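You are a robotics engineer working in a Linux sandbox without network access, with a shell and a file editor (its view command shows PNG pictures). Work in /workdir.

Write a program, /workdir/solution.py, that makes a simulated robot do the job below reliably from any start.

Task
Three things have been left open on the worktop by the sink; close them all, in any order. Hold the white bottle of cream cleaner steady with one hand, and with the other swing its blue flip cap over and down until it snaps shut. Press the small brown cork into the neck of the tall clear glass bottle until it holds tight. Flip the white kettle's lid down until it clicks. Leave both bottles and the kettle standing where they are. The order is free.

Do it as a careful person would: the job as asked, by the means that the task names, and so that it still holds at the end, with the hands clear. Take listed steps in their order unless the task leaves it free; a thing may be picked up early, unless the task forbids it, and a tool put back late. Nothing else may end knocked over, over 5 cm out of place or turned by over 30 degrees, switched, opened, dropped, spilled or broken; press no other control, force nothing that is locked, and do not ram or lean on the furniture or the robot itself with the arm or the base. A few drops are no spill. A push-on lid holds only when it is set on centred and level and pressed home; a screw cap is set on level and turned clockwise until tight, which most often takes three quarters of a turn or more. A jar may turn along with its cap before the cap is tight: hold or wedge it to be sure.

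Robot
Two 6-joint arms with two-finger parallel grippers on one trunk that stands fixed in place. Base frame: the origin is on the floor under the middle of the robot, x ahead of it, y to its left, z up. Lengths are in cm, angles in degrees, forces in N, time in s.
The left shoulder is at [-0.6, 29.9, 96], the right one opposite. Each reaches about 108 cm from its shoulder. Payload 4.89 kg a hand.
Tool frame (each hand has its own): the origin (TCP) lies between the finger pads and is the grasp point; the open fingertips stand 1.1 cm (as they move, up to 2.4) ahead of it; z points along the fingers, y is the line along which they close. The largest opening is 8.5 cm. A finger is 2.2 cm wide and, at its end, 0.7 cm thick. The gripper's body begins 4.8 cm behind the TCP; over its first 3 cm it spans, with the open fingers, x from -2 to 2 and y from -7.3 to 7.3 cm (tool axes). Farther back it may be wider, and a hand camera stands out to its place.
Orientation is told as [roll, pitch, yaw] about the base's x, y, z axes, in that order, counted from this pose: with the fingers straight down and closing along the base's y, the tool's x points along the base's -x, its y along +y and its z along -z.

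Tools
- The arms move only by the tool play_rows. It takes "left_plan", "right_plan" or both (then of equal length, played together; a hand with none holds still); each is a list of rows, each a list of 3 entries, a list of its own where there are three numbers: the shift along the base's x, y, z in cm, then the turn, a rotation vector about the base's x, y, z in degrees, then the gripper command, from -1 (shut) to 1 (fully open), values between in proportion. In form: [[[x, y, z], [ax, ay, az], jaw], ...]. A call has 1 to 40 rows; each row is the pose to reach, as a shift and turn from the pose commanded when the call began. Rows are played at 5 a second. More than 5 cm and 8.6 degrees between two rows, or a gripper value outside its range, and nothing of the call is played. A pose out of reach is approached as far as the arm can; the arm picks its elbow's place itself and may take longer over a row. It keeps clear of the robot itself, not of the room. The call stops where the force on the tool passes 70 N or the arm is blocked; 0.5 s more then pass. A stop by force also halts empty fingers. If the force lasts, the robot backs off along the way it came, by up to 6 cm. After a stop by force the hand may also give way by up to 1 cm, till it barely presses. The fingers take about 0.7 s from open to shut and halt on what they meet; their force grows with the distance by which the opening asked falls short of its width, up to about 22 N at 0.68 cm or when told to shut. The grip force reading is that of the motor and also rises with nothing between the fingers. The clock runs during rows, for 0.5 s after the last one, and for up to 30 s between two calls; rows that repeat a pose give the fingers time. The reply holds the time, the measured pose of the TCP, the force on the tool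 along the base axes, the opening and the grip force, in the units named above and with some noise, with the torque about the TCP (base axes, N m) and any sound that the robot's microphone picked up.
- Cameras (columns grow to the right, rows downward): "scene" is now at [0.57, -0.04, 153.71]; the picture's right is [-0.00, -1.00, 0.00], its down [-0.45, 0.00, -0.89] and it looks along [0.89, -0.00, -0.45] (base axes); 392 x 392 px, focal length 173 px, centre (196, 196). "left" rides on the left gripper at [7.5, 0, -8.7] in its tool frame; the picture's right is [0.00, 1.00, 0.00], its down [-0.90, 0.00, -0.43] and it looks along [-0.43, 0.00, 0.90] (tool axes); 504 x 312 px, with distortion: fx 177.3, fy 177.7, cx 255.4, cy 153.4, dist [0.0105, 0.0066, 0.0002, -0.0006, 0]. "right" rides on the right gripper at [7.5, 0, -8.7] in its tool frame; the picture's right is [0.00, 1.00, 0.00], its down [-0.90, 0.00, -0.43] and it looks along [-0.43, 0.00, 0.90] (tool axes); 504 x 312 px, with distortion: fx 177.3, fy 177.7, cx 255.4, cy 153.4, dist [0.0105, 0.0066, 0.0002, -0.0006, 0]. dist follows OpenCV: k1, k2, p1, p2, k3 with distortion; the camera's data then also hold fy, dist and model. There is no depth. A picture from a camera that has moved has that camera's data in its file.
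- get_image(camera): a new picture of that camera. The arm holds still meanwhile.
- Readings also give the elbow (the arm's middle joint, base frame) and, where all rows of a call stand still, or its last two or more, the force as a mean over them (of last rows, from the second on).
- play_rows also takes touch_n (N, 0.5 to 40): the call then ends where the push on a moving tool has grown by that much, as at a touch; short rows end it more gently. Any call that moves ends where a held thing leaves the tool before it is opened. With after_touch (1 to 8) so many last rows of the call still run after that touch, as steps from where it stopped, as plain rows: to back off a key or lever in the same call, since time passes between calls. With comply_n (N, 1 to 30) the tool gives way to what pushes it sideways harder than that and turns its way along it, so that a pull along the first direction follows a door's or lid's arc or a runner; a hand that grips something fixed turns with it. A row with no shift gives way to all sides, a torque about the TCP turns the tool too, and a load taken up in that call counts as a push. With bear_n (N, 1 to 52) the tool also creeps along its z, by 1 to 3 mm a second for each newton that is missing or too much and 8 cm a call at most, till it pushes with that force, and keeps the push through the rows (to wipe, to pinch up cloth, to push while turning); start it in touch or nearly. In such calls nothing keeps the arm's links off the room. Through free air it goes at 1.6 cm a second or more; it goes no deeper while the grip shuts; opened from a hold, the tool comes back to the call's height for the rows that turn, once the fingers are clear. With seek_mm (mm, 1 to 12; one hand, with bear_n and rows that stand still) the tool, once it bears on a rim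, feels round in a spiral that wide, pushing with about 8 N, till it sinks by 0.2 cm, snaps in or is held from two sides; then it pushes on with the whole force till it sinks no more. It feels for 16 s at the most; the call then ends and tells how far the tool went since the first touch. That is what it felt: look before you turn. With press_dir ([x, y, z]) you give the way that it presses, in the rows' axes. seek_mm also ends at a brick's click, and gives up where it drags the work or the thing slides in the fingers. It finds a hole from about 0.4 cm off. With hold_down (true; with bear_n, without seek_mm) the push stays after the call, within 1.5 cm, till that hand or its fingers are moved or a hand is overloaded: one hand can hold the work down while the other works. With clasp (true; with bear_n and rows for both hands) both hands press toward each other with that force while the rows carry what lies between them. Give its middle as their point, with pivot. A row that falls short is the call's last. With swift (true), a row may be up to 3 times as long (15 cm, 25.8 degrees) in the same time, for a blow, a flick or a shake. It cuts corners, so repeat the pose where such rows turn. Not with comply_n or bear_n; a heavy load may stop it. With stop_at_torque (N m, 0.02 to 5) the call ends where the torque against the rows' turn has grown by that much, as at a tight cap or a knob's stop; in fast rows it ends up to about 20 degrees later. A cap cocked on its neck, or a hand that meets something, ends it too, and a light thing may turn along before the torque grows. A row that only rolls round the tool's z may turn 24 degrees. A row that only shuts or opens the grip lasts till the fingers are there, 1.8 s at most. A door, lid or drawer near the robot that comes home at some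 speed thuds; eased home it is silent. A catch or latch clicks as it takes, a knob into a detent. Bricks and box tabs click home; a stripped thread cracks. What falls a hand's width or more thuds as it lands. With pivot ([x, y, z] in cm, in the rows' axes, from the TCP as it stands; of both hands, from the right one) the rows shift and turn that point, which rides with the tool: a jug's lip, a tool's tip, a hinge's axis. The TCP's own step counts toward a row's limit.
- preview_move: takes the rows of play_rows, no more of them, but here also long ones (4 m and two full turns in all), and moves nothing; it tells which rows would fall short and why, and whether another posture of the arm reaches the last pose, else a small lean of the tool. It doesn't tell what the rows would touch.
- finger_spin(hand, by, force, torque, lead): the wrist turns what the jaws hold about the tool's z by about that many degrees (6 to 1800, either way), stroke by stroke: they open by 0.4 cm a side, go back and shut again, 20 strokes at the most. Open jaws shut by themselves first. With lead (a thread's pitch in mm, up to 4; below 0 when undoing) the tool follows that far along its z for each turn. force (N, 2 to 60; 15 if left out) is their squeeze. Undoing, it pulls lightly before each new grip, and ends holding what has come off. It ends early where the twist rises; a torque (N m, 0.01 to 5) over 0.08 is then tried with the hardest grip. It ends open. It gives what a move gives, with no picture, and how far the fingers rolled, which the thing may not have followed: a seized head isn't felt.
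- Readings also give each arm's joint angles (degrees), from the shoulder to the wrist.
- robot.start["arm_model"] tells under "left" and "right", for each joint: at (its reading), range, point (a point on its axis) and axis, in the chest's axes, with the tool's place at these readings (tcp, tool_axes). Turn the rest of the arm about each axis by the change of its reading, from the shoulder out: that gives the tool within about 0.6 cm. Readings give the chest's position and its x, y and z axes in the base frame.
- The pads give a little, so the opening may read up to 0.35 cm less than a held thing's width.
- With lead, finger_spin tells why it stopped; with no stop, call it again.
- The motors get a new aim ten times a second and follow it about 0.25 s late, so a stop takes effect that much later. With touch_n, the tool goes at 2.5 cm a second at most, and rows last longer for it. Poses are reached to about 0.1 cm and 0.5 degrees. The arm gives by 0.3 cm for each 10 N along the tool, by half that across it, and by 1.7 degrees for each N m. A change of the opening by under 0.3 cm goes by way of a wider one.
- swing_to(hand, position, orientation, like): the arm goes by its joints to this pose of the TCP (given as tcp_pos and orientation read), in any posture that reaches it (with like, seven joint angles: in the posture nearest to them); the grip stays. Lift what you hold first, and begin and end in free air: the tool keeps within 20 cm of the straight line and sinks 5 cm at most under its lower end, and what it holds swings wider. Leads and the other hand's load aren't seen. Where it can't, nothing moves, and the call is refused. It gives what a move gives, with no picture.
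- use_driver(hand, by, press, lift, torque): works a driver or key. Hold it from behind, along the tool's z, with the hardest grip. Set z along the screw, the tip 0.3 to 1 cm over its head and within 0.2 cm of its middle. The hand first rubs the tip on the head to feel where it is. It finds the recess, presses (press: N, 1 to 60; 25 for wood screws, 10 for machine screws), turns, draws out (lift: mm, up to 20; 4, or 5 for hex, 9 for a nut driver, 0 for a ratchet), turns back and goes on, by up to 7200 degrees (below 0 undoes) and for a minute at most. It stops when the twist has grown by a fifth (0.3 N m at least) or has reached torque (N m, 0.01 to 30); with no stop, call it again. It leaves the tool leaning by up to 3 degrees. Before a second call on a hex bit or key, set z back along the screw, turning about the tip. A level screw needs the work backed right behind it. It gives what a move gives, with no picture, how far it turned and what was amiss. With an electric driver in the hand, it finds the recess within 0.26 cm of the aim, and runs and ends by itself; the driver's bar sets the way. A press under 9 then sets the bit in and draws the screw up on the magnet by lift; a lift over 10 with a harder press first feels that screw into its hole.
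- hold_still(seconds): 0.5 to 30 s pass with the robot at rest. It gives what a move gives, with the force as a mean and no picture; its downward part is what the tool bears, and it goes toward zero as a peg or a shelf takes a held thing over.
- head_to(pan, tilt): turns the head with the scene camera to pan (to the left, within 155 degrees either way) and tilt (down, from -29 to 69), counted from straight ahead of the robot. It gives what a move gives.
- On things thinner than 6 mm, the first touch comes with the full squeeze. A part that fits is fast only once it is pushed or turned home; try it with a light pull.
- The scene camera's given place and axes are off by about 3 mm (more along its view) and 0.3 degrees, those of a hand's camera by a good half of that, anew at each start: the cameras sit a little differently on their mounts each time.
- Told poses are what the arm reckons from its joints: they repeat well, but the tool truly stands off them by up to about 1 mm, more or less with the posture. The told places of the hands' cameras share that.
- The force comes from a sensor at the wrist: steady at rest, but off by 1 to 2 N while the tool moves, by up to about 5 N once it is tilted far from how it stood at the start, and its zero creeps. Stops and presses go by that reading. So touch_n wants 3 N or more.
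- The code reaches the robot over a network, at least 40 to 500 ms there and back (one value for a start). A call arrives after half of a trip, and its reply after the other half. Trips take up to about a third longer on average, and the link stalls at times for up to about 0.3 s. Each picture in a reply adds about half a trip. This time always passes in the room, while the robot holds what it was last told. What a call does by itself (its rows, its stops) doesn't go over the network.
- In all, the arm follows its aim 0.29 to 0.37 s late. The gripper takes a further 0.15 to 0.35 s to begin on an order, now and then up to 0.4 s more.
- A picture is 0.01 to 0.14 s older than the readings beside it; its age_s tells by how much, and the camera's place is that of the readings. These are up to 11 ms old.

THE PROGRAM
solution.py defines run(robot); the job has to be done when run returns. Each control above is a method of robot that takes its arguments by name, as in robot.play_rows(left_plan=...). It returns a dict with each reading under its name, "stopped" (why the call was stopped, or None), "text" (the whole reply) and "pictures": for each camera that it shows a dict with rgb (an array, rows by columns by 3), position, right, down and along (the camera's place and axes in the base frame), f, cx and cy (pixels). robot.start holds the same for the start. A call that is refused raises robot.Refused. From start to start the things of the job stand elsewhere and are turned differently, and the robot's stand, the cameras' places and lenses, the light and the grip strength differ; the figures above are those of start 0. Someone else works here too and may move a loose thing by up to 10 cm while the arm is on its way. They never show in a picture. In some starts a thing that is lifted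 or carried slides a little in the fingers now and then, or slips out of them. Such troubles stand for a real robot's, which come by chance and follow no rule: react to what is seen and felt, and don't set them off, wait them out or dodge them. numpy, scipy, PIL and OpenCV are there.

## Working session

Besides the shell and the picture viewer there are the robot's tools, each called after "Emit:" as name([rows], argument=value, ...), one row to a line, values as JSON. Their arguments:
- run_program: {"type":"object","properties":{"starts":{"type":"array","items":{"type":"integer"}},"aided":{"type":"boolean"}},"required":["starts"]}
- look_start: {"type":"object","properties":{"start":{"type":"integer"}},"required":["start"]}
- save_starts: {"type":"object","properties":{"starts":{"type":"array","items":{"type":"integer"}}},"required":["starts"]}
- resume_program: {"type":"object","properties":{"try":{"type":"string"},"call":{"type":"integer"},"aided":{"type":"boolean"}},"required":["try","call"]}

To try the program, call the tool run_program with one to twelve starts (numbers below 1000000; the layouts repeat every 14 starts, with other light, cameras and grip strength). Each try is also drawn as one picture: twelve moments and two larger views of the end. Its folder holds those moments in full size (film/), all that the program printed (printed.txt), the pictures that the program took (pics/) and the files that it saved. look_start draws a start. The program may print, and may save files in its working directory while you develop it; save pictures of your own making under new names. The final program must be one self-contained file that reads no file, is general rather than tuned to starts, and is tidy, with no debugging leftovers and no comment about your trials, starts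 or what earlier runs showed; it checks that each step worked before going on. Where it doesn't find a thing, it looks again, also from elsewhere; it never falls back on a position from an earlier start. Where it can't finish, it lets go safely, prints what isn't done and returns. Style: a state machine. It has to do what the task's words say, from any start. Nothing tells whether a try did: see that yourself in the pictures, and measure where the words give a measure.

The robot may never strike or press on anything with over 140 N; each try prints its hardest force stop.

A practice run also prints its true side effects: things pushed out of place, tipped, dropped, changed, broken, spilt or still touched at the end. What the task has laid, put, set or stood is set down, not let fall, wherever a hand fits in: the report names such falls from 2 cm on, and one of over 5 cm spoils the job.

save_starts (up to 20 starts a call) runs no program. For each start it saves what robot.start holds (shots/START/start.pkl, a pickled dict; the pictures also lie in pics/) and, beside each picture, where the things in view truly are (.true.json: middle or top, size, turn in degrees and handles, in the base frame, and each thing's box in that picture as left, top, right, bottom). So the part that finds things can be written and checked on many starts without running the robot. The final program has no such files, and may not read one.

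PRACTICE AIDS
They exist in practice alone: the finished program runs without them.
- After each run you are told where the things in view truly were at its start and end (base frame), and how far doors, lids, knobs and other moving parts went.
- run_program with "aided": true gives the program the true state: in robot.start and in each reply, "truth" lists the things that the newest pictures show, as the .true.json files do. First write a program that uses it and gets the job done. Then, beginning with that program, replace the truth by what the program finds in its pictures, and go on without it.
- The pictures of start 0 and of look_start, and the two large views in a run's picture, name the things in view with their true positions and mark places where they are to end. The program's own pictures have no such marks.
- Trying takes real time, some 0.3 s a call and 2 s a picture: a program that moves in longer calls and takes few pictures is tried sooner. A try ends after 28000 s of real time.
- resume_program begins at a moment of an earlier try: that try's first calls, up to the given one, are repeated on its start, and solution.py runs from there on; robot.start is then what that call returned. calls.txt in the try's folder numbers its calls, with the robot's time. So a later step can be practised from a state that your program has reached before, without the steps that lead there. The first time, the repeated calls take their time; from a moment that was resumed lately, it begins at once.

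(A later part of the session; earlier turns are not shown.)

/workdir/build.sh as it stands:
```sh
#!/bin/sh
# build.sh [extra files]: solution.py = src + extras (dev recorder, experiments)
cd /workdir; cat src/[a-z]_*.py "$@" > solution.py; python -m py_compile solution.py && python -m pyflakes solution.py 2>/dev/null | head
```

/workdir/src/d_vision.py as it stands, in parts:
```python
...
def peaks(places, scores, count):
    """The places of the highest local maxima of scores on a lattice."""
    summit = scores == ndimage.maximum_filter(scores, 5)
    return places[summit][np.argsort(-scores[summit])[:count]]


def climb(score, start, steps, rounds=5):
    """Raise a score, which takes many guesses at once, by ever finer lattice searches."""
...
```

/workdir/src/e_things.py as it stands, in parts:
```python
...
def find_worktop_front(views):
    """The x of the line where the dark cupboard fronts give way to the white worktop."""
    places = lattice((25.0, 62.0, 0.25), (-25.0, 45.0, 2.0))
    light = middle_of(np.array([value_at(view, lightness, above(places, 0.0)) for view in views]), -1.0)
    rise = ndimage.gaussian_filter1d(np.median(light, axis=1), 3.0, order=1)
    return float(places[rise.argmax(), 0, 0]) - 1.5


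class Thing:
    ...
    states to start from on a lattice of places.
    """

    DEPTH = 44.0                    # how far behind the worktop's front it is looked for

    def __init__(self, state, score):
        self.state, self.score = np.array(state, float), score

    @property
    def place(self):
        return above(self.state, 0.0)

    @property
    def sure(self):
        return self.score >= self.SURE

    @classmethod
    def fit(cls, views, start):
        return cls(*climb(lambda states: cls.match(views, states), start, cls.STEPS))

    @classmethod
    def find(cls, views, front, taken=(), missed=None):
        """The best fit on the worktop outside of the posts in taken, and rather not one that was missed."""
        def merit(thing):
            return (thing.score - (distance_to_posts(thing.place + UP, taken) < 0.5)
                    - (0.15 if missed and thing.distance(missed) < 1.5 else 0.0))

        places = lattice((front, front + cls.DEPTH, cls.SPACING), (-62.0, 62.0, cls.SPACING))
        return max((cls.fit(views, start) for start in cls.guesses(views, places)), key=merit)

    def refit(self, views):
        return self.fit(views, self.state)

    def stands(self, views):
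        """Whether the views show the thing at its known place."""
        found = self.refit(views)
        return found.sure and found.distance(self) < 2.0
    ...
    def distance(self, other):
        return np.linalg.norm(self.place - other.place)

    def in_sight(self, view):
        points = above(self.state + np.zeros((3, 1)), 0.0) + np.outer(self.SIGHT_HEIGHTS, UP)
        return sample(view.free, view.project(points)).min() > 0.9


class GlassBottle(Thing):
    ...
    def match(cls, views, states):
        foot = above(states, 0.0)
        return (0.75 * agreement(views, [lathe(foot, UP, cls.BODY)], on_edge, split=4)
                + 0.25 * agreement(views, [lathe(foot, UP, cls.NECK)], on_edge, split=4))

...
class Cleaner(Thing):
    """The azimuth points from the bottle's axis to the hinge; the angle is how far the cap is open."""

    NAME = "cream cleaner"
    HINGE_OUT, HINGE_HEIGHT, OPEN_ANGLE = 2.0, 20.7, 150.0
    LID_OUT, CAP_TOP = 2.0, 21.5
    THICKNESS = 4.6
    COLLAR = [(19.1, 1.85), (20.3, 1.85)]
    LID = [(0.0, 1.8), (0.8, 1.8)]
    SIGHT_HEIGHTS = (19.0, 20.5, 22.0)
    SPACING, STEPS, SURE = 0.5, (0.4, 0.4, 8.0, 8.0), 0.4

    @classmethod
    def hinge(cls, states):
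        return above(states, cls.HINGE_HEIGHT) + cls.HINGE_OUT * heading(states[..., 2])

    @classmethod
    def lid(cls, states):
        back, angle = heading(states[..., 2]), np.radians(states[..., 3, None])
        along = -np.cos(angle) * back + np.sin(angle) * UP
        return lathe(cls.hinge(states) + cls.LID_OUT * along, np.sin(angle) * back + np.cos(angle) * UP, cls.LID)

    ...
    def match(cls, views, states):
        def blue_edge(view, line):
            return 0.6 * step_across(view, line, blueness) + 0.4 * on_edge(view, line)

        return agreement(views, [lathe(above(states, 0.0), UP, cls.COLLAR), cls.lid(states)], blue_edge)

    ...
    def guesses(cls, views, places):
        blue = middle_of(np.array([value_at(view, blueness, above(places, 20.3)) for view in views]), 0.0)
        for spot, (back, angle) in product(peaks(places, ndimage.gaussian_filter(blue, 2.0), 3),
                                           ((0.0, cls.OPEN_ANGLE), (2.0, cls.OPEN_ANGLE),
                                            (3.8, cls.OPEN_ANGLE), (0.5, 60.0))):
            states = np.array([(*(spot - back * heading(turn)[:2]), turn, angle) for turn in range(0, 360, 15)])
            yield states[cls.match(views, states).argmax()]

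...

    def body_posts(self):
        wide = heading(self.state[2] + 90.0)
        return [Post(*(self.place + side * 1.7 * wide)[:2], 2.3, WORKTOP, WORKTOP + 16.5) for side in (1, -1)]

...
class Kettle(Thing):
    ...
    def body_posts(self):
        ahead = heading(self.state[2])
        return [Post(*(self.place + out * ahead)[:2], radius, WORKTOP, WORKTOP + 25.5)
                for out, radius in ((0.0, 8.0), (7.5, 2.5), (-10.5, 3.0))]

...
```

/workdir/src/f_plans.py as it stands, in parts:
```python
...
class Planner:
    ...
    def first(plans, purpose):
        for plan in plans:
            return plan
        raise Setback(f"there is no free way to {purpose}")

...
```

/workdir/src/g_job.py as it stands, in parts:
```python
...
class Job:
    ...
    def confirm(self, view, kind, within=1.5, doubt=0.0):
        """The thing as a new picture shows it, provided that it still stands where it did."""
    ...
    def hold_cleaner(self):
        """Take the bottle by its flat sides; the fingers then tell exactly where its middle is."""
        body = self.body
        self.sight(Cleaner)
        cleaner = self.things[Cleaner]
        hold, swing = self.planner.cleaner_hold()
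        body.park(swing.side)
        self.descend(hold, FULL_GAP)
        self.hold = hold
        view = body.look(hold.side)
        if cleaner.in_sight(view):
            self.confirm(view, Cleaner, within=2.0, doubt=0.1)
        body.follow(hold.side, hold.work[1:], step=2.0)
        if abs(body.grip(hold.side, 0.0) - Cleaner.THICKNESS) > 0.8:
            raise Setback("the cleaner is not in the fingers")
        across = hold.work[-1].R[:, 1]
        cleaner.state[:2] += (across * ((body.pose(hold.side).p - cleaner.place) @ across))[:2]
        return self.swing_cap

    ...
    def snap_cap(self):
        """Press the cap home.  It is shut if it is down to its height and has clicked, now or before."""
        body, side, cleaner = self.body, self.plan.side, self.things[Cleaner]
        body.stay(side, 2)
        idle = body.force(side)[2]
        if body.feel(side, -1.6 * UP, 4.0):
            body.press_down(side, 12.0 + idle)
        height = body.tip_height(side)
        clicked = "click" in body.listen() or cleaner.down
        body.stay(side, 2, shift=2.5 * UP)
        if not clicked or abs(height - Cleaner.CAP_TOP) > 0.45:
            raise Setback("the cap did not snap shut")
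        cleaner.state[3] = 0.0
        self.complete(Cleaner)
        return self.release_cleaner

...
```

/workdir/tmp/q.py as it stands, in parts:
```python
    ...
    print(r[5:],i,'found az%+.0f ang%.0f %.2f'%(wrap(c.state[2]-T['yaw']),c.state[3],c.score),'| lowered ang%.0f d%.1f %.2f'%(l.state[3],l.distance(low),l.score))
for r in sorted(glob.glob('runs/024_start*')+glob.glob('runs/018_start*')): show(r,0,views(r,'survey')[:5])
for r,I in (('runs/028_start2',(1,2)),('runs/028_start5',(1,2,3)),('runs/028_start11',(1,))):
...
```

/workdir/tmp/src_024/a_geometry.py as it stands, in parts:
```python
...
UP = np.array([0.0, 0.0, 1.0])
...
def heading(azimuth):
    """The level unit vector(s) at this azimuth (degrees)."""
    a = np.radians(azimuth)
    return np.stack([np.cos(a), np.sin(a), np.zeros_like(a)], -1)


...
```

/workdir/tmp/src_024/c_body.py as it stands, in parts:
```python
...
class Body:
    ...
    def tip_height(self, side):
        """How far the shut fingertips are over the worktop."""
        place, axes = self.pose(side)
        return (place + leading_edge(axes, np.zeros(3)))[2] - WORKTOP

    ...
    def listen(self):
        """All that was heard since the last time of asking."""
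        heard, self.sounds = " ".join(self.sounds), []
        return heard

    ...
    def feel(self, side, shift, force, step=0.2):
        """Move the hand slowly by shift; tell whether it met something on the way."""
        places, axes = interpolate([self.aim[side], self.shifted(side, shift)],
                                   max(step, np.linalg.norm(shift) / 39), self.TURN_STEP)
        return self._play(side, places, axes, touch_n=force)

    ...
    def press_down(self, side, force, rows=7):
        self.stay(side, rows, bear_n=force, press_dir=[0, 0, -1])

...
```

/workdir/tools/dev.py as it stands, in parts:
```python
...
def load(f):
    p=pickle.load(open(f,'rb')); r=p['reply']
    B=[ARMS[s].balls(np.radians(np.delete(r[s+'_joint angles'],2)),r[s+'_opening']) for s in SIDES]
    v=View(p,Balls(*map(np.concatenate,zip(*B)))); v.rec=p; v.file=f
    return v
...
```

```bash
cd /workdir && python - <<'EOF'
import re
p='src/e_things.py'; s=open(p).read()
s=s.replace('''        back, angle = heading(states[..., 2]), np.radians(states[..., 3, None])
        along = -np.cos(angle) * back''','''        back, angle = heading(states[..., 2]), np.radians(states[..., 3, None].clip(min=0.0))
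        along = -np.cos(angle) * back''')
old=s[s.index('    @property\n    def down(self):'):s.index('    def body_posts(self):\n        wide')]
new='''    @property
    def wide_open(self):
        """Only a cap that is wide open shows clearly where its hinge is."""
        return self.state[3] > 110.0

    @property
    def down(self):
        return self.state[3] < 30.0

    def refit(self, views):
        steps = np.array(self.STEPS) * [1, 1, self.wide_open, 1]
        return Cleaner(*climb(lambda states: self.match(views, states), self.state, steps))

    def updated(self, found, views):
        """Unless the cap is found wide open, its hinge is taken to be where it was."""
        lowered = max((Cleaner([*self.state[:3], angle], 0.0).refit(views) for angle in (0.0, 45.0, 90.0)),
                      key=lambda cleaner: cleaner.score)
        keep = lowered.sure and lowered.distance(self) < 2.0 and not (found.wide_open and found.sure)
        return lowered if keep else found

'''
s=s.replace(old,new)
open(p,'w').write(s)
p='src/g_job.py'; s=open(p).read()
s=s.replace('''        if cleaner.in_sight(view):
            self.confirm(view, Cleaner, within=2.0, doubt=0.1)''','''        if cleaner.wide_open and cleaner.in_sight(view):
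            self.confirm(view, Cleaner, within=2.0, doubt=0.1)''')
s=s.replace('''        if body.feel(side, -1.6 * UP, 4.0):
            body.press_down(side, 12.0 + idle)
        height = body.tip_height(side)
        clicked = "click" in body.listen() or cleaner.down
        body.stay''','''        touched, clicked = body.feel(side, -1.6 * UP, 4.0), cleaner.down
        for force in (12.0, 22.0) if touched else ():
            body.press_down(side, force + idle)
            clicked = clicked or "click" in body.listen()
            if clicked:
                break
        height = body.tip_height(side)
        body.stay''')
open(p,'w').write(s)
EOF
cat exp/fault.py; cat exp/rec.py; cat tools/dev.py | head -60; ls runs | tail -20
```

```text
# ---- experiment: injected faults, one mode a start (tmp/modes.txt is a queue)
import fcntl
def _mode():
    import os,re
    print('cwd',os.getcwd())
    return MODES[int(np.round(_R.start['pictures']['scene']['rgb'].sum()))%len(MODES)]
def _once(name,before):
    f=getattr(Job,name); seen=[]
    def g(self,*a):
        if not seen: seen.append(1); before(self,*a)
        return f(self,*a)
    g.__name__=name; setattr(Job,name,g)
def run(robot):
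    J=Job(robot); b=J.body; rng=np.random.default_rng(int(robot.start['pictures']['scene']['rgb'].sum()))
    T={t['name']:t for t in robot.start['truth']}
    c=np.round(T['cream cleaner']['centre'][:2],0) if 'cream cleaner' in T else None
    mode=MODES[0] if len(MODES)==1 else MODES[int(rng.integers(len(MODES)))]
    print('mode',mode)
    if 'mouthdrop' in mode:
        def f(self):
            s=self.plan.side; b.follow(s,[b.shifted(s,-rng.uniform(0,1.6)*UP)]); b.grip(s,3.2); b.follow(s,[b.shifted(s,1.5*UP)]); b.jaw[s]=0.0
        _once('seat_cork',f)
    if 'noclick' in mode:
        note=Body._note; n=[0]
        def nn(self,r):
            if 'click' in str(r.get('heard')): return r
            return note(self,r)
        Body._note=nn
    if 'moved' in mode:
        def mv(k):
            def f(self):
                d=rng.uniform(4,10)*heading(rng.uniform(0,360))[:2]; self.things[k].state[:2]+=d; print('belief moved',k.NAME,d)
            return f
        _once('flip_lid',mv(Kettle)); _once('hold_cleaner',mv(Cleaner)); _once('sight_cork',mv(Cork)); _once('carry_cork',mv(GlassBottle))
    if 'noseat' in mode:
        def f(self): self.seatings[:]=[(1.0,0,14.0),(-0.4,0,14.0)][:1]
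        _once('find_mouth',f)
    if 'gone' in mode:
        comp=Job.complete
        def cc(self,kind):
            r=comp(self,kind); self.done.discard(Cork); return r
        Job.complete=cc
        rel=Job.release_cork
        def rc(self): rel(self); return self.recover
        Job.release_cork=rc
    if 'corkonly' in mode: J.done|={Kettle,Cleaner}
    J.run()


# ---- dev recorder
import pickle, sys, time
np.set_printoptions(precision=2,suppress=True,linewidth=200)
_n=[0]
def _who():
    f=sys._getframe(2); names=[]
    while f and f.f_code.co_name!='run': names.append(f.f_code.co_name); f=f.f_back
    return names[-1] if names else 'run'
def _rec(self,camera):
    r=self._note(self.robot.get_image(camera=camera)); p=r['pictures'][camera]
    balls=Balls(*map(np.concatenate, zip(*map(self.balls, SIDES))))
    _n[0]+=1
    pickle.dump(dict(p,truth=r.get('truth'),cam=camera,reply={k:v for k,v in self.reply.items() if k not in('pictures','text')}),open(f'v{_n[0]:02d}_{_who()}.pkl','wb'))
    _log(f'look v{_n[0]:02d} {camera} {_who()}')
    return View(p,balls)
Body.look=_rec
def _log(*a): print(*a,file=open('log.txt','a'))
_play=Body._play
def _p(self,side,places,axes,**o):
    s=_play(self,side,places,axes,**o); r=self.reply
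    _log(f"{r['t']:6.1f} {_who()} {side[0]} n{len(places)}",{k:round(float(v),1) for k,v in o.items() if k!='press_dir'} or '',r[side+'_tcp_pos'],'err',np.array(r[side+'_tcp_pos'])-places[-1],'F',self.force(side),'gap',r[side+'_opening'],r[side+'_gripper_force'],r.get('heard') or '',(r['stopped'] or '')[:110])
    return s
Body._play=_p
def _wrap(cls,name,show,static=False):
    f=getattr(cls,name)
    def g(*a,**k):
        r=f(*a,**k); _log('  ',name,*show(r,*a)); return r
    setattr(cls,name,staticmethod(g) if static else g)
for _k in (Kettle,Cleaner,GlassBottle,Cork):
    _wrap(_k,'refit',lambda r,s,v:(type(s).__name__,r.state,'%.2f'%r.score,'d%.2f'%r.distance(s)))
_wrap(GlassBottle,'centred',lambda r,s,v:(r.state,'%.2f'%r.score,'cam',v.origin))
_wrap(GlassBottle,'corked',lambda r,s,v:(r,middle_of(value_at(v,warmth,above(s.state+lattice((-0.6,0.7,0.2),(-0.6,0.7,0.2)).reshape(-1,2),37.)),0.)))
_wrap(Cork,'examine',lambda r,s,v:(r.state,'%.2f'%r.score))
_wrap(Cork,'head_near',lambda r,v,e:(r-e,),True)
_wrap(Kettle,'lid_up',lambda r,s,v:('%.2f'%s.match_lid(v,np.array([*s.state[:3],82.0])),))
_wrap(Job,'take_stock',lambda r,s,v:['front %.1f'%s.body.room.front]+[f'{k.__name__}{t.state} {t.score:.2f}' for k,t in s.things.items()])
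_first=Planner.first
def _f(plans,purpose):
    r=_first(plans,purpose)
    for p in ([r] if isinstance(r,Plan) else r):
        if isinstance(p,Plan):
            R=p.work[0].R; z=R[:,2]; tilt=np.degrees(np.arccos(np.clip(-z[2],-1,1))); az=azimuth_of(z) if tilt>1 else 0
            _log('   plan',purpose,'%s c%.1f az%.0f t%.0f r%.0f %s'%(p.side[0],p.cost,az,tilt,np.degrees(Rotation.from_matrix(attitude(az,tilt).T@R).as_rotvec()[2]),p.descent[0].p-p.work[0].p))
    return r
Planner.first=staticmethod(_f)
import glob,pickle,sys,os,time
_src=sorted(glob.glob('/workdir/src/[a-z]_*.py'))
for _f in _src: exec(compile(open(_f).read(),_f,'exec'))
_d=pickle.load(open('/workdir/shots/0/start.pkl','rb'))
ARMS={s:Arm(s,_d['arm_model'][s],np.array(_d['chest position'])) for s in SIDES}
def load(f):
    p=pickle.load(open(f,'rb')); r=p['reply']
    B=[ARMS[s].balls(np.radians(np.delete(r[s+'_joint angles'],2)),r[s+'_opening']) for s in SIDES]
    v=View(p,Balls(*map(np.concatenate,zip(*B)))); v.rec=p; v.file=f
    return v
def views(run,pat='*'): return [load(f) for f in sorted(glob.glob(f'{run}/v[0-9][0-9]_{pat}.pkl'))]
def grid(ims,cols,out='/workdir/tmp/a.png',sc=1):
    ims=[np.clip(i if i.ndim==3 else np.dstack([i]*3),0,255).astype(np.uint8) for i in ims]
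    if sc!=1: ims=[cv2.resize(i,None,fx=sc,fy=sc,interpolation=cv2.INTER_CUBIC if sc>1 else cv2.INTER_AREA) for i in ims]
    H=max(i.shape[0] for i in ims);W=max(i.shape[1] for i in ims)
    M=np.zeros((-(-len(ims)//cols)*H,cols*W,3),np.uint8)
    for k,i in enumerate(ims): M[k//cols*H:k//cols*H+i.shape[0],k%cols*W:k%cols*W+i.shape[1]]=i
    cv2.imwrite(out,M[:,:,::-1])
def masked(v):
    im=v.rgb.copy(); im[...,0]+=60*(1-v.free); return im
RUNS={int(r.split('start')[1]):r for r in glob.glob('/workdir/runs/01[12]_start*')}
def truth(s):
    T=pickle.load(open(RUNS[s]+'/truth.pkl','rb')); k=np.array(T['kettle lid']['pivot']); sh=k-[63.1,-39.5,114.4]
    return dict(shift=sh,hinge=k,kettle=np.array([67.8,-33.5,90])+sh,glass=np.array(T['tall glass bottle']['centre']),cleaner=np.array(T['cream cleaner']['centre']),yaw=T['cream cleaner']['yaw']+90,cork=np.array([57,35,91.8])+sh)
def plane(v,o,e1,e2,r1,r2,res,img=None,lines=0):
    a=np.arange(r1[0],r1[1],res); b=np.arange(r2[0],r2[1],res)
    P=np.array(o,float)+a[None,:,None]*np.array(e1,float)+b[:,None,None]*np.array(e2,float)
    m=v.project(P).astype(np.float32)
    im=cv2.remap(v.rgb if img is None else img,m[...,0],m[...,1],cv2.INTER_CUBIC)
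    if lines:
        for x in np.arange(np.ceil(r1[0]/lines)*lines,r1[1],lines): im[::4,int(round((x-r1[0])/res))%im.shape[1]]=(0,255,0) if x else (255,0,0)
        for x in np.arange(np.ceil(r2[0]/lines)*lines,r2[1],lines): im[int(round((x-r2[0])/res))%im.shape[0],::4]=(0,255,0) if x else (255,0,0)
    return im
def crop(v,solids,half=40,sc=3,draw=True):
    L=[outline(v,s) for s in solids]; c=np.concatenate([l.pixels for l in L]).mean(0)
    M=np.array([[sc,0,(half-c[0])*sc],[0,sc,(half-c[1])*sc]]); im=cv2.warpAffine(masked(v),M,(2*half*sc,)*2,flags=cv2.INTER_CUBIC)
    if draw:
        for l in L:
            for p in l.pixels@M[:,:2].T+M[:,2]: cv2.circle(im,(int(round(p[0])),int(round(p[1]))),0,(0,255,0),-1)
    return im
def zoom(v,c,half=40,sc=5,pts=(),gain=1.0,mask=False):
    M=np.array([[sc,0,(half-c[0])*sc],[0,sc,(half-c[1])*sc]],float); im=cv2.warpAffine((masked(v) if mask else v.rgb)*gain,M,(2*half*sc,)*2,flags=cv2.INTER_CUBIC)
    for P in pts:
        for p in np.reshape(P,(-1,2))@M[:,:2].T+M[:,2]:
            if np.abs(p).max()<5000: cv2.circle(im,(int(round(p[0])),int(round(p[1]))),1,(0,255,0),-1)
    return im
def ring(v,c,r,n=16): return v.project(np.array(c)+r*heading(np.arange(n)*360/n))
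def surveys(pats=('runs/01[1-9]_start*','runs/0[2-9]*_start*')):
    for r in sorted(sum((glob.glob(p) for p in pats),[])):
        s=int(r.split('start')[1])
        F=sorted(glob.glob(r+'/v*_survey.pkl')) or sorted(glob.glob(r+'/v0*_s[A-E].pkl'))
        for i in range(0,len(F)-4,5): yield r,s,i//5,[load(f) for f in F[i:i+5]]
def corkdata(pat='runs/02[1]_start*'):
    for r in sorted(glob.glob(pat)):
        for l in open(r+'/log.txt'):
            w=l.split()
            if w and w[0] in ('DATA','OVER','SURVEY'):
                n=int(w[2]); st=np.array(list(map(float,w[3:7])))
                yield r,w[0],w[1],[load(glob.glob(r+'/v%02d_*.pkl'%k)[0]) for k in range(n,n+(5 if w[0]=='SURVEY' else 1))],st
024_start114
024_start115
024_start116
024_start117
024_start118
024_start119
024_start120
024_start121
024_start122
024_start123
024_start124
024_start125
025_start124
026_start124
027_start11
027_start2
027_start5
028_start11
028_start2
028_start5
```

```bash
cd /workdir && cat > tools/t13.py <<'EOF'
exec(open('/workdir/tools/dev.py').read())
np.set_printoptions(precision=1,suppress=True,linewidth=200)
from multiprocessing import Pool
def job(r):
    F=sorted(glob.glob(r+'/v*_survey.pkl')); out=[]; first=None
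    for i in range(0,min(len(F)-4,20),5):
        V=[load(f) for f in F[i:i+5]]
        front=find_worktop_front(V); found=Cleaner.find(V,front+2)
        if first is None: first=found
        low=max((Cleaner([*first.state[:3],a],0.0).refit(V) for a in (0.,45.,90.)),key=lambda c:c.score)
        out.append(f'{r[5:]} {i//5} found {found.state} {found.score:.2f}  low {low.state} {low.score:.2f}')
    return '\n'.join(out)
with Pool(4) as P:
    for o in P.imap(job,sorted(glob.glob('runs/02[78]_start*')+glob.glob('runs/022_start*')+glob.glob('runs/024_start11*'))): print(o)
EOF
nproc; time python tools/t13.py
```

```text
2
022_start10 0 found [ 59.2 -13.4 259.5 151.5] 0.66  low [ 59.2 -13.4 259.5 151.5] 0.66
022_start10 1 found [ 59.2 -13.4 258.5 149.5] 0.63  low [ 59.2 -13.5 259.5 150. ] 0.63
022_start13 0 found [ 64.8   1.7  41.5 140. ] 0.67  low [ 64.8   1.7  41.5 140. ] 0.67
022_start22 0 found [ 48.5 -13.1   0.5 161.5] 0.50  low [ 48.5 -13.1   0.5 152. ] 0.49
022_start22 1 found [ 48.4 -13.1  -0.5 161. ] 0.50  low [ 48.5 -13.1   0.5 151. ] 0.50
022_start24 0 found [ 59.2 -13.4 259.  144.5] 0.67  low [ 59.2 -13.4 259.  144.5] 0.67
022_start24 1 found [ 59.3 -13.4 257.  142.5] 0.67  low [ 59.2 -13.4 259.  143.5] 0.67
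022_start8 0 found [ 48.3 -12.8   1.5 152.5] 0.59  low [ 48.3 -12.8   1.5 152. ] 0.59
022_start8 1 found [ 48.4 -12.8   3.  147.5] 0.57  low [ 48.4 -12.8   1.5 148.5] 0.57
022_start8 2 found [ 48.3 -12.8   2.  151.5] 0.60  low [ 48.3 -12.8   1.5 150.5] 0.60
022_start9 0 found [ 72.3 -10.5 290.  148. ] 0.63  low [ 72.3 -10.5 290.  148. ] 0.63
022_start9 1 found [ 72.2 -10.5 291.  148.5] 0.62  low [ 72.2 -10.4 290.  148.5] 0.61
022_start9 2 found [ 72.2 -10.5 291.  148.5] 0.65  low [ 72.3 -10.5 290.  148.5] 0.65
024_start114 0 found [ 63.7 -10.1  49.  151. ] 0.65  low [ 63.7 -10.1  49.  151. ] 0.65
024_start115 0 found [ 53.3   2.   -2.5 147. ] 0.60  low [ 53.3   2.   -2.5 147. ] 0.60
024_start116 0 found [ 48.9  -6.9 161.5 146. ] 0.58  low [ 48.9  -6.9 161.5   0. ] 0.52
024_start117 0 found [ 52.5  22.9 175.  145.5] 0.47  low [ 52.5  22.9 175.   94. ] 0.40
024_start118 0 found [ 50.5   4.1 334.  151.5] 0.76  low [ 50.5   4.1 334.  151.5] 0.76
024_start119 0 found [ 60.2  23.5  42.5 150.5] 0.60  low [ 60.2  23.5  42.5 150.5] 0.60
027_start11 0 found [ 67.3  -1.6 275.5 143.5] 0.62  low [ 67.3  -1.6 275.5 143.5] 0.62
027_start11 1 found [ 67.3  -1.6 181.    0. ] 0.67  low [ 67.3  -1.6 275.5   0. ] 0.67
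027_start11 2 found [ 67.2  -1.6 151.5  30. ] 0.51  low [ 67.1  -1.6 275.5   0. ] 0.67
027_start11 3 found [ 66.9  -1.6 142.    0. ] 0.67  low [ 66.9  -1.7 275.5   0. ] 0.67
027_start2 0 found [ 63.8 -10.2  50.  151. ] 0.56  low [ 63.8 -10.2  50.  151. ] 0.56
027_start2 1 found [ 63.7 -10.2  49.  152. ] 0.53  low [ 63.8 -10.2  50.  151.5] 0.53
027_start2 2 found [ 63.7 -10.2  50.  150. ] 0.56  low [ 63.7 -10.2  50.  150.5] 0.56
027_start2 3 found [ 63.8 -10.4 129.5  81.5] 0.47  low [ 63.6 -10.3  50.   -3. ] 0.57
027_start5 0 found [ 53.   23.2 175.  149.5] 0.65  low [ 52.9  23.3 175.    0. ] 0.46
027_start5 1 found [ 53.   23.2 175.  149. ] 0.66  low [ 53.   23.2 175.  105.5] 0.44
027_start5 2 found [ 53.   23.3 176.  150. ] 0.66  low [ 52.9  23.2 175.    0. ] 0.50
027_start5 3 found [ 53.   23.2 175.  150. ] 0.64  low [ 52.9  23.2 175.    0. ] 0.46
028_start11 0 found [ 67.4  -1.6 274.5 143.5] 0.62  low [ 67.4  -1.6 274.5 143.5] 0.62
028_start11 1 found [ 67.6  -1.7 176.5  73.5] 0.45  low [ 67.3  -1.5 274.5   0. ] 0.67
028_start11 2 found [ 70.   -2.8 164.    0. ] 0.64  low [ 70.   -2.8 274.5   0. ] 0.64
028_start11 3 found [ 70.   -2.9 181.    0. ] 0.62  low [ 70.   -2.9 274.5   0. ] 0.62
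028_start2 0 found [ 63.7 -10.2  50.5 151. ] 0.54  low [ 63.7 -10.2  50.5 151. ] 0.54
028_start2 1 found [ 63.7 -10.5 154.5  67.5] 0.48  low [ 63.6 -10.4  50.5   0. ] 0.58
028_start2 2 found [ 63.6 -10.4 188.    0. ] 0.58  low [ 63.6 -10.4  50.5   0. ] 0.58
028_start2 3 found [ 64.2 -10.6 136.   82.5] 0.47  low [ 64.  -10.5  50.5   0. ] 0.58
028_start5 0 found [ 53.   23.2 175.  149.5] 0.65  low [ 52.9  23.2 175.    0. ] 0.46
028_start5 1 found [ 53.2  23.2 214.    0. ] 0.70  low [ 53.2  23.2 175.    0. ] 0.70
028_start5 2 found [ 53.1  23.3 110.    0. ] 0.67  low [ 53.1  23.2 175.    0. ] 0.67
028_start5 3 found [ 53.2  23.3 186.    0. ] 0.71  low [ 53.2  23.3 175.    0. ] 0.71
real	0m53.672s
user	1m45.183s
sys	0m0.768s
```

```bash
cd /workdir && python - <<'EOF'
p='src/e_things.py'; s=open(p).read()
s=s.replace("SPACING, STEPS, SURE = 0.5, (0.4, 0.4, 8.0, 8.0), 0.4","SPACING, STEPS, SURE = 0.5, (0.4, 0.4, 8.0, 0.0), 0.4")
old=s[s.index("        for spot, (back, angle) in product(peaks(places, ndimage.gaussian_filter(blue"):s.index("    @property\n    def wide_open")]
new='''        for spot, back in product(peaks(places, ndimage.gaussian_filter(blue, 2.0), 3), (0.0, 2.0, 3.8)):
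            states = np.array([(*(spot - back * heading(turn)[:2]), turn, cls.OPEN_ANGLE)
                               for turn in range(0, 360, 15)])
            yield states[cls.match(views, states).argmax()]

'''
s=s.replace(old,new)
old=s[s.index("    def refit(self, views):\n        steps = np.array(self.STEPS) * [1, 1, self.wide_open"):s.index("    def body_posts(self):\n        wide")]
new='''    def refit(self, views):
        steps = (0.4, 0.4, 8.0 if self.wide_open else 0.0, 8.0)
        return Cleaner(*climb(lambda states: self.match(views, states), self.state, steps))

    def updated(self, found, views):
        """The search looks for a cap that is wide open; a lower one keeps its hinge where it was."""
        lowered = [Cleaner([*thing.state[:2], self.state[2], angle], 0.0)
                   for thing, angle in product((self, found), (0.0, 45.0, 90.0))]
        return max((cleaner.refit(views) for cleaner in (found, *lowered)), key=lambda cleaner: cleaner.score)

'''
s=s.replace(old,new)
open(p,'w').write(s)
EOF
cat > tools/t13.py <<'EOF'
exec(open('/workdir/tools/dev.py').read())
np.set_printoptions(precision=1,suppress=True,linewidth=200)
from multiprocessing import Pool
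import re
def job(r):
    F=sorted(glob.glob(r+'/v*_survey.pkl')); out=[]; first=None
    was=re.findall(r'take_stock.*?(Cleaner\[.*?\] [\d.]+)',open(r+'/log.txt').read())
    for i in range(0,min(len(F)-4,20),5):
        V=[load(f) for f in F[i:i+5]]
        front=find_worktop_front(V); found=Cleaner.find(V,front+2)
        if first is None: first=found; out.append(f'{r[5:]} found {found.state} {found.score:.2f} was {was[:1]}'); continue
        u=first.updated(found,V)
        out.append(f'     {i//5} found {found.state} {found.score:.2f}  upd {u.state} {u.score:.2f}')
    return '\n'.join(out)
with Pool(2) as P:
    for o in P.imap(job,sorted(glob.glob('runs/02[78]_start*')+glob.glob('runs/019_start*')+glob.glob('runs/024_start*')+glob.glob('runs/018_start*'))): print(o)
EOF
time python tools/t13.py
```

```text
018_start100 found [ 63.8 -10.1  48.  150. ] 0.66 was ['Cleaner[ 63.81 -10.06  46.5  154.  ] 0.66']
     1 found [ 64.  -10.3 162.5 150. ] 0.36  upd [ 63.7 -10.2  48.    0. ] 0.66
     2 found [ 63.9 -10.2 161.  150. ] 0.34  upd [ 63.8 -10.2  48.    0. ] 0.63
     3 found [ 64.  -10.2 161.  150. ] 0.35  upd [ 63.8 -10.2  48.    0. ] 0.65
018_start101 found [ 53.3   2.1  -4.  150. ] 0.63 was ['Cleaner[ 53.3   2.1  -2.5 143.5] 0.65']
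     1 found [ 53.3   2.1 292.  150. ] 0.30  upd [53.1  2.1 -4.  -3. ] 0.69
     2 found [ 53.2   2.1  43.5 150. ] 0.27  upd [53.2  2.1 -4.   0. ] 0.66
018_start102 found [ 49.4  -6.8 161.  150. ] 0.60 was ['Cleaner[ 49.28  -6.72 163.   142.  ] 0.64']
     1 found [ 47.8 -10.7  70.5 150. ] 0.29  upd [ 49.4  -6.9 161.    4.5] 0.73
     2 found [ 47.4 -10.4  60.5 150. ] 0.30  upd [ 49.4  -6.8 161.    3.5] 0.66
     3 found [ 45.5  -8.5  22.  150. ] 0.30  upd [ 49.4  -6.9 161.    4. ] 0.72
018_start103 found [ 53.   22.7 175.5 150. ] 0.56 was ['Cleaner[ 53.02  22.72 176.5  146.5 ] 0.57']
     1 found [ 53.   22.7 243.  150. ] 0.28  upd [ 53.   22.8 175.5   0. ] 0.67
     2 found [ 53.1  22.8 104.  150. ] 0.28  upd [ 53.   22.7 175.5   0. ] 0.66
     3 found [ 53.1  22.8  28.  150. ] 0.30  upd [ 53.   22.8 175.5   0. ] 0.69
019_start104 found [ 50.5   3.8 333.5 150. ] 0.66 was ['Cleaner[ 50.47   3.77 333.5  153.  ] 0.67']
     1 found [ 50.5   3.8 334.  150. ] 0.69  upd [ 50.5   3.8 334.  151. ] 0.69
019_start105 found [ 60.7  23.6  42.5 150. ] 0.63 was ['Cleaner[ 60.67  23.55  42.5  149.5 ] 0.63']
019_start106 found [ 48.2 -12.8   0.  150. ] 0.66 was ['Cleaner[ 48.25 -12.75   1.   143.5 ] 0.67']
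019_start107 found [ 72.1 -10.7 291.  150. ] 0.57 was ['Cleaner[ 72.08 -10.71 291.   149.  ] 0.57']
019_start108 found [ 59.  -13.2 259.5 150. ] 0.60 was ['Cleaner[ 58.98 -13.25 259.5  146.  ] 0.60']
019_start109 found [ 67.7  -1.6 274.  150. ] 0.51 was ['Cleaner[ 67.75  -1.6  272.   146.  ] 0.52']
019_start110 found [ 58.2   6.9 271.5 150. ] 0.68 was ['Cleaner[ 58.17   6.88 272.   151.5 ] 0.68']
019_start111 found [ 64.8   1.6  39.  150. ] 0.58 was ['Cleaner[ 64.8    1.58  39.   152.  ] 0.58']
019_start112 found [ 59.9 -13.8  32.  150. ] 0.66 was ['Cleaner[ 59.96 -13.78  32.5  143.  ] 0.70']
019_start113 found [ 53.5  23.4  59.5 150. ] 0.59 was ['Cleaner[ 53.47  23.38  60.   147.  ] 0.59']
024_start114 found [ 63.7 -10.2  49.  150. ] 0.65 was ['Cleaner[ 63.73 -10.15  49.   151.  ] 0.65']
024_start115 found [ 53.3   2.   -3.  150. ] 0.60 was ['Cleaner[ 53.35   2.02  -2.5  147.  ] 0.60']
024_start116 found [ 48.9  -6.9 161.5 150. ] 0.58 was ['Cleaner[ 48.9   -6.85 161.5  146.  ] 0.58']
024_start117 found [ 52.6  22.9 175.5 150. ] 0.46 was ['Cleaner[ 52.55  22.95 175.   145.5 ] 0.47']
024_start118 found [ 50.5   4.1 334.  150. ] 0.76 was ['Cleaner[ 50.5    4.08 334.   151.5 ] 0.76']
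024_start119 found [ 60.2  23.5  42.5 150. ] 0.60 was ['Cleaner[ 60.21  23.51  42.5  150.5 ] 0.60']
024_start120 found [ 48.3 -12.8   0.5 150. ] 0.70 was ['Cleaner[ 48.3 -12.8   1.  148. ] 0.70']
024_start121 found [ 72.8 -10.7 291.  150. ] 0.56 was ['Cleaner[ 72.78 -10.65 290.   145.5 ] 0.57']
024_start122 found [ 58.9 -13.3 259.  150. ] 0.63 was ['Cleaner[ 58.92 -13.33 257.5  145.  ] 0.65']
024_start123 found [ 68.2  -1.5 277.  150. ] 0.44 was ['Cleaner[ 68.17  -1.5  276.   145.  ] 0.45']
024_start124 found [ 58.3   6.7 272.5 150. ] 0.66 was ['Cleaner[ 58.35   6.71 272.   148.5 ] 0.66']
024_start125 found [ 64.8   1.6  38.  150. ] 0.62 was ['Cleaner[ 64.75   1.58  40.   146.5 ] 0.62']
027_start11 found [ 67.4  -1.6 276.5 150. ] 0.59 was ['Cleaner[ 67.33  -1.6  275.5  143.5 ] 0.62']
     1 found [ 67.7  -1.9 123.  150. ] 0.31  upd [ 67.3  -1.6 276.5   0. ] 0.67
     2 found [ 67.3  -1.6  47.  150. ] 0.28  upd [ 67.1  -1.6 276.5   0. ] 0.67
     3 found [ 67.2  -1.9 125.  150. ] 0.28  upd [ 66.9  -1.7 276.5   0. ] 0.67
027_start2 found [ 63.7 -10.2  49.5 150. ] 0.56 was ['Cleaner[ 63.76 -10.21  50.   151.  ] 0.56']
     1 found [ 63.7 -10.2  49.5 150. ] 0.53  upd [ 63.7 -10.2  48.5 152. ] 0.53
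     2 found [ 63.7 -10.2  50.  150. ] 0.56  upd [ 63.7 -10.2  50.  150. ] 0.56
     3 found [ 63.8 -10.4  12.5 150. ] 0.30  upd [ 63.6 -10.3  49.5   0. ] 0.57
027_start5 found [ 53.   23.2 175.  150. ] 0.65 was ['Cleaner[ 53.01  23.2  175.   149.5 ] 0.65']
     1 found [ 53.   23.2 175.  150. ] 0.66  upd [ 53.   23.2 175.  149. ] 0.66
     2 found [ 53.   23.3 176.  150. ] 0.66  upd [ 53.   23.3 176.  150. ] 0.66
     3 found [ 53.   23.2 175.  150. ] 0.64  upd [ 53.   23.2 175.  150. ] 0.64
028_start11 found [ 67.4  -1.5 276.  150. ] 0.59 was ['Cleaner[ 67.38  -1.6  274.5  143.5 ] 0.62']
     1 found [ 67.7  -1.9 123.5 150. ] 0.31  upd [ 67.3  -1.6 276.    0. ] 0.67
     2 found [ 70.2  -2.8 100.  150. ] 0.27  upd [ 70.   -2.8 276.    0. ] 0.64
     3 found [ 70.3  -3.1 125.5 150. ] 0.28  upd [ 70.   -2.9 276.    0. ] 0.62
028_start2 found [ 63.7 -10.2  50.  150. ] 0.54 was ['Cleaner[ 63.75 -10.21  50.5  151.  ] 0.54']
     1 found [ 63.8 -10.7 113.  150. ] 0.33  upd [ 63.6 -10.4  50.    0. ] 0.58
     2 found [ 63.7 -10.5   6.5 150. ] 0.31  upd [ 63.6 -10.4  50.    0. ] 0.58
     3 found [ 64.2 -10.7  -0.5 150. ] 0.30  upd [ 64.  -10.5  50.    0. ] 0.58
028_start5 found [ 53.   23.2 175.5 150. ] 0.64 was ['Cleaner[ 53.   23.2 175.  149.5] 0.65']
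     1 found [ 53.3  23.2 199.5 150. ] 0.38  upd [ 53.2  23.3 175.5   0. ] 0.70
     2 found [ 53.2  23.5 203.  150. ] 0.34  upd [ 53.1  23.3 175.5   0. ] 0.67
     3 found [ 53.2  23.3 202.5 150. ] 0.37  upd [ 53.2  23.3 175.5   0. ] 0.71
real	0m33.653s
user	1m4.077s
sys	0m1.151s
```

```bash
cd /workdir && (cat exp/fault.py; echo "MODES=['noclick']") > tmp/f.py; ./build.sh exp/rec.py tmp/f.py
```

```text
(no output)
```

Emit:
run_program(starts=[2,5,11], aided=true)

```text
start 2: the program ran to its end; ended at 234 s after 108 calls; force stops 0; side effects: none; picture: runs/029_start2/film.png
truly, at the start (base frame, cm): cream cleaner middle [64.0, -10.0, 100.3], turned -42.0 degrees; cream cleaner flip lid middle [66.6, -7.1, 111.4], turned to 150.0 degrees (shut 0.0, open 150.0); tall glass bottle middle [61.2, 23.1, 107.5], turned 52.0 degrees; kettle lid middle [68.8, -43.7, 121.4], turned to 81.9 degrees (shut 0.0, open 82.0)
truly, at the end (base frame, cm): cream cleaner middle [63.7, -10.4, 100.3], turned -44.0 degrees; cream cleaner flip lid middle [63.7, -10.4, 111.0], turned to -0.0 degrees (shut 0.0, open 150.0); tall glass bottle middle [61.3, 23.2, 107.5], turned 52.0 degrees; kettle lid middle [72.5, -38.9, 114.3], turned to -0.0 degrees (shut 0.0, open 82.0); tall bottle's cork middle [61.3, 23.2, 125.4], turned -97.0 degrees
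truly, parts that move: cream cleaner flip lid turns from 0 (shut) to 150 (open) degrees: 150 at the start, -0 to 150 on the way, -0 at the end; kettle lid turns from 0 (shut) to 82 (open) degrees: 81.9 at the start, -0 to 81.9 on the way, -0 at the end; kettle switch turns from 0 (shut) to 14 (open) degrees: -0 at the start, -0 to -0 on the way, -0 at the end; toaster lever slides from 0 (shut) to 58 (open) mm: -0 at the start, -0 to -0 on the way, -0 at the end; toaster cancel button slides from 0 (shut) to 4 (open) mm: -0 at the start, -0 to -0 on the way, -0 at the end; browning dial turns from 0 (shut) to 270 (open) degrees: 0 at the start, 0 to 0 on the way, 0 at the end
mode noclick
Setback in snap_cap: the cap did not snap shut

start 5: the program ran to its end; ended at 243 s after 111 calls; force stops 0; side effects: none; picture: runs/029_start5/film.png
truly, at the start (base frame, cm): cream cleaner middle [52.9, 23.0, 100.3], turned 85.0 degrees; cream cleaner flip lid middle [49.0, 23.3, 111.4], turned to 150.0 degrees (shut 0.0, open 150.0); tall glass bottle middle [69.5, 42.8, 107.5], turned -140.0 degrees; kettle lid middle [68.8, -33.7, 121.4], turned to 81.9 degrees (shut 0.0, open 82.0)
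truly, at the end (base frame, cm): cream cleaner middle [53.2, 23.0, 100.3], turned 84.0 degrees; cream cleaner flip lid middle [53.2, 23.0, 111.0], turned to -0.0 degrees (shut 0.0, open 150.0); tall glass bottle middle [69.4, 42.8, 107.5], turned -140.0 degrees; kettle lid middle [72.5, -29.0, 114.3], turned to -0.0 degrees (shut 0.0, open 82.0); tall bottle's cork middle [69.4, 42.8, 125.4], turned -90.0 degrees
truly, parts that move: cream cleaner flip lid turns from 0 (shut) to 150 (open) degrees: 150 at the start, -0 to 150 on the way, -0 at the end; kettle lid turns from 0 (shut) to 82 (open) degrees: 81.9 at the start, -0 to 81.9 on the way, -0 at the end; kettle switch turns from 0 (shut) to 14 (open) degrees: -0 at the start, -0 to -0 on the way, -0 at the end; toaster lever slides from 0 (shut) to 58 (open) mm: -0 at the start, -0 to -0 on the way, -0 at the end; browning dial turns from 0 (shut) to 270 (open) degrees: 0 at the start, 0 to 0 on the way, 0 at the end; toaster cancel button slides from 0 (shut) to 4 (open) mm: -0 at the start, -0 to -0 on the way, -0 at the end
mode noclick
Setback in snap_cap: the cap did not snap shut

start 11: the program ran to its end; ended at 240 s after 107 calls; force stops 0; side effects: none; picture: runs/029_start11/film.png
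truly, at the start (base frame, cm): cream cleaner middle [67.7, -1.4, 100.3], turned -174.0 degrees; cream cleaner flip lid middle [68.1, -5.3, 111.4], turned to 150.0 degrees (shut 0.0, open 150.0); tall glass bottle middle [49.5, 9.4, 107.5], turned 169.0 degrees; kettle lid middle [63.8, -38.7, 121.4], turned to 81.9 degrees (shut 0.0, open 82.0)
truly, at the end (base frame, cm): cream cleaner middle [67.8, -1.7, 100.3], turned -175.0 degrees; cream cleaner flip lid middle [67.8, -1.6, 111.0], turned to -0.0 degrees (shut 0.0, open 150.0); tall glass bottle middle [49.4, 9.4, 107.5], turned 168.0 degrees; kettle lid middle [67.5, -34.0, 114.3], turned to -0.0 degrees (shut 0.0, open 82.0)
truly, parts that move: cream cleaner flip lid turns from 0 (shut) to 150 (open) degrees: 150 at the start, -0 to 150 on the way, -0 at the end; kettle lid turns from 0 (shut) to 82 (open) degrees: 81.9 at the start, -0 to 81.9 on the way, -0 at the end; kettle switch turns from 0 (shut) to 14 (open) degrees: -0 at the start, -0 to -0 on the way, -0 at the end; toaster lever slides from 0 (shut) to 58 (open) mm: -0 at the start, -0 to -0 on the way, -0 at the end; browning dial turns from 0 (shut) to 270 (open) degrees: 0 at the start, 0 to 0 on the way, 0 at the end; toaster cancel button slides from 0 (shut) to 4 (open) mm: -0 at the start, -0 to -0 on the way, -0 at the end
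mode noclick
Setback in snap_cap: the cap did not snap shut
```

```bash
cd /workdir && (cat exp/fault.py; echo "MODES=['moved']") > tmp/f.py; ./build.sh exp/rec.py tmp/f.py
```

```text
(no output)
```

Emit:
run_program(starts=[0,1,7,9], aided=true)

```text
start 0: the program ran to its end; ended at 261 s after 135 calls; force stops 0; side effects: none; picture: runs/030_start0/film.png
truly, at the start (base frame, cm): cream cleaner middle [60.2, -13.5, 100.3], turned -58.0 degrees; cream cleaner flip lid middle [63.5, -11.4, 111.4], turned to 150.0 degrees (shut 0.0, open 150.0); tall glass bottle middle [59.3, 45.8, 107.5], turned -180.0 degrees; kettle lid middle [63.8, -38.7, 121.4], turned to 81.9 degrees (shut 0.0, open 82.0)
truly, at the end (base frame, cm): cream cleaner middle [60.2, -13.5, 100.3], turned -58.0 degrees; cream cleaner flip lid middle [60.1, -13.6, 111.0], turned to -0.0 degrees (shut 0.0, open 150.0); tall glass bottle middle [59.2, 46.0, 107.5], turned -179.0 degrees; kettle lid middle [67.5, -34.0, 114.3], turned to -0.0 degrees (shut 0.0, open 82.0); tall bottle's cork middle [59.2, 46.0, 125.4], turned -73.0 degrees
truly, parts that move: cream cleaner flip lid turns from 0 (shut) to 150 (open) degrees: 150 at the start, -0 to 150 on the way, -0 at the end; kettle lid turns from 0 (shut) to 82 (open) degrees: 81.9 at the start, -0 to 81.9 on the way, -0 at the end; kettle switch turns from 0 (shut) to 14 (open) degrees: -0 at the start, -0 to -0 on the way, -0 at the end; toaster lever slides from 0 (shut) to 58 (open) mm: -0 at the start, -0 to -0 on the way, -0 at the end; browning dial turns from 0 (shut) to 270 (open) degrees: 0 at the start, 0 to 0 on the way, 0 at the end; toaster cancel button slides from 0 (shut) to 4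 (open) mm: -0 at the start, -0 to -0 on the way, -0 at the end
mode moved
belief moved kettle [-1.76 -5.94]
Setback in flip_lid: the kettle is not where it was
belief moved cream cleaner [6.38 3.24]
Setback in hold_cleaner: the cream cleaner is not where it was
belief moved cork [-2.68  9.61]
Setback in sight_cork: the cork is not where it was
belief moved glass bottle [-3.42 -4.41]
Setback in find_mouth: the glass bottle is not where it was

start 1: the program ran to its end; ended at 348 s after 158 calls; force stops 0; side effects: none; picture: runs/030_start1/film.png
truly, at the start (base frame, cm): cream cleaner middle [53.6, 23.5, 100.3], turned -30.0 degrees; cream cleaner flip lid middle [55.6, 26.9, 111.4], turned to 150.0 degrees (shut 0.0, open 150.0); tall glass bottle middle [68.9, 13.6, 107.5], turned -83.0 degrees; kettle lid middle [63.8, -38.7, 121.4], turned to 81.9 degrees (shut 0.0, open 82.0)
truly, at the end (base frame, cm): cream cleaner middle [53.5, 23.3, 100.3], turned -30.0 degrees; cream cleaner flip lid middle [53.5, 23.3, 111.0], turned to -0.0 degrees (shut 0.0, open 150.0); tall glass bottle middle [68.9, 13.6, 107.5], turned -84.0 degrees; kettle lid middle [67.5, -34.0, 114.3], turned to -0.0 degrees (shut 0.0, open 82.0)
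truly, parts that move: cream cleaner flip lid turns from 0 (shut) to 150 (open) degrees: 150 at the start, -0 to 150 on the way, -0 at the end; kettle lid turns from 0 (shut) to 82 (open) degrees: 81.9 at the start, -0 to 81.9 on the way, -0 at the end; toaster lever slides from 0 (shut) to 58 (open) mm: -0 at the start, -0 to -0 on the way, -0 at the end; kettle switch turns from 0 (shut) to 14 (open) degrees: -0 at the start, -0 to -0 on the way, -0 at the end; browning dial turns from 0 (shut) to 270 (open) degrees: 0 at the start, 0 to 0 on the way, 0 at the end; toaster cancel button slides from 0 (shut) to 4 (open) mm: -0 at the start, -0 to -0 on the way, -0 at the end
mode moved
belief moved kettle [ 3.06 -7.17]
Setback in flip_lid: the kettle is not where it was
belief moved cream cleaner [7.97 0.41]
Setback in hold_cleaner: the cream cleaner is not where it was
belief moved cork [-1.21  7.44]
Setback in sight_cork: the cork is not where it was
belief moved glass bottle [ 9.66 -1.96]
Setback in find_mouth: the glass bottle is not where it was

start 7: the program ran to its end; ended at 278 s after 137 calls; force stops 0; side effects: none; picture: runs/030_start7/film.png
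truly, at the start (base frame, cm): cream cleaner middle [60.5, 23.7, 100.3], turned -47.0 degrees; cream cleaner flip lid middle [63.4, 26.4, 111.4], turned to 150.0 degrees (shut 0.0, open 150.0); tall glass bottle middle [69.4, 12.6, 107.5], turned -116.0 degrees; kettle lid middle [63.8, -38.7, 121.4], turned to 81.9 degrees (shut 0.0, open 82.0)
truly, at the end (base frame, cm): cream cleaner middle [60.5, 23.7, 100.3], turned -47.0 degrees; cream cleaner flip lid middle [60.5, 23.6, 111.0], turned to -0.0 degrees (shut 0.0, open 150.0); tall glass bottle middle [69.3, 12.7, 107.5], turned -116.0 degrees; kettle lid middle [67.5, -34.0, 114.3], turned to -0.0 degrees (shut 0.0, open 82.0)
truly, parts that move: cream cleaner flip lid turns from 0 (shut) to 150 (open) degrees: 150 at the start, -0 to 150 on the way, -0 at the end; kettle lid turns from 0 (shut) to 82 (open) degrees: 81.9 at the start, -0 to 81.9 on the way, -0 at the end; toaster lever slides from 0 (shut) to 58 (open) mm: -0 at the start, -0 to -0 on the way, -0 at the end; browning dial turns from 0 (shut) to 270 (open) degrees: 0 at the start, 0 to 0 on the way, 0 at the end; kettle switch turns from 0 (shut) to 14 (open) degrees: -0 at the start, -0 to -0 on the way, -0 at the end; toaster cancel button slides from 0 (shut) to 4 (open) mm: -0 at the start, -0 to -0 on the way, -0 at the end
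mode moved
belief moved kettle [ 5.45 -1.88]
Setback in flip_lid: the kettle is not where it was
belief moved cream cleaner [ 6.86 -0.58]
Setback in hold_cleaner: the cream cleaner is not where it was
belief moved cork [-1.84  8.36]
Setback in sight_cork: the cork is not where it was
belief moved glass bottle [-1.35 -4.59]
Setback in find_mouth: the glass bottle is not where it was

start 9: the program ran to its end; ended at 307 s after 141 calls; force stops 0; side effects: none; picture: runs/030_start9/film.png
truly, at the start (base frame, cm): cream cleaner middle [72.3, -10.6, 100.3], turned -159.0 degrees; cream cleaner flip lid middle [73.7, -14.3, 111.4], turned to 150.0 degrees (shut 0.0, open 150.0); tall glass bottle middle [72.1, 39.0, 107.5], turned -43.0 degrees; kettle lid middle [68.8, -33.7, 121.4], turned to 81.9 degrees (shut 0.0, open 82.0)
truly, at the end (base frame, cm): cream cleaner middle [72.3, -10.6, 100.3], turned -158.0 degrees; cream cleaner flip lid middle [72.3, -10.5, 111.0], turned to -0.0 degrees (shut 0.0, open 150.0); tall glass bottle middle [72.0, 39.1, 107.5], turned -43.0 degrees; kettle lid middle [72.5, -29.0, 114.3], turned to -0.0 degrees (shut 0.0, open 82.0); tall bottle's cork middle [72.0, 39.1, 125.4], turned -8.0 degrees
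truly, parts that move: cream cleaner flip lid turns from 0 (shut) to 150 (open) degrees: 150 at the start, -0 to 150 on the way, -0 at the end; kettle lid turns from 0 (shut) to 82 (open) degrees: 81.9 at the start, -0 to 81.9 on the way, -0 at the end; toaster lever slides from 0 (shut) to 58 (open) mm: -0 at the start, -0 to -0 on the way, -0 at the end; kettle switch turns from 0 (shut) to 14 (open) degrees: -0 at the start, -0 to -0 on the way, -0 at the end; browning dial turns from 0 (shut) to 270 (open) degrees: 0 at the start, 0 to 0 on the way, 0 at the end; toaster cancel button slides from 0 (shut) to 4 (open) mm: -0 at the start, -0 to -0 on the way, -0 at the end
mode moved
belief moved kettle [ 2.03 -6.82]
Setback in flip_lid: the kettle is not where it was
belief moved cream cleaner [-5.11  2.23]
Setback in hold_cleaner: the cream cleaner is not where it was
belief moved cork [-2.08  7.93]
Setback in sight_cork: the cork is not where it was
belief moved glass bottle [ 4.45 -8.07]
Setback in find_mouth: the glass bottle is not where it was
```

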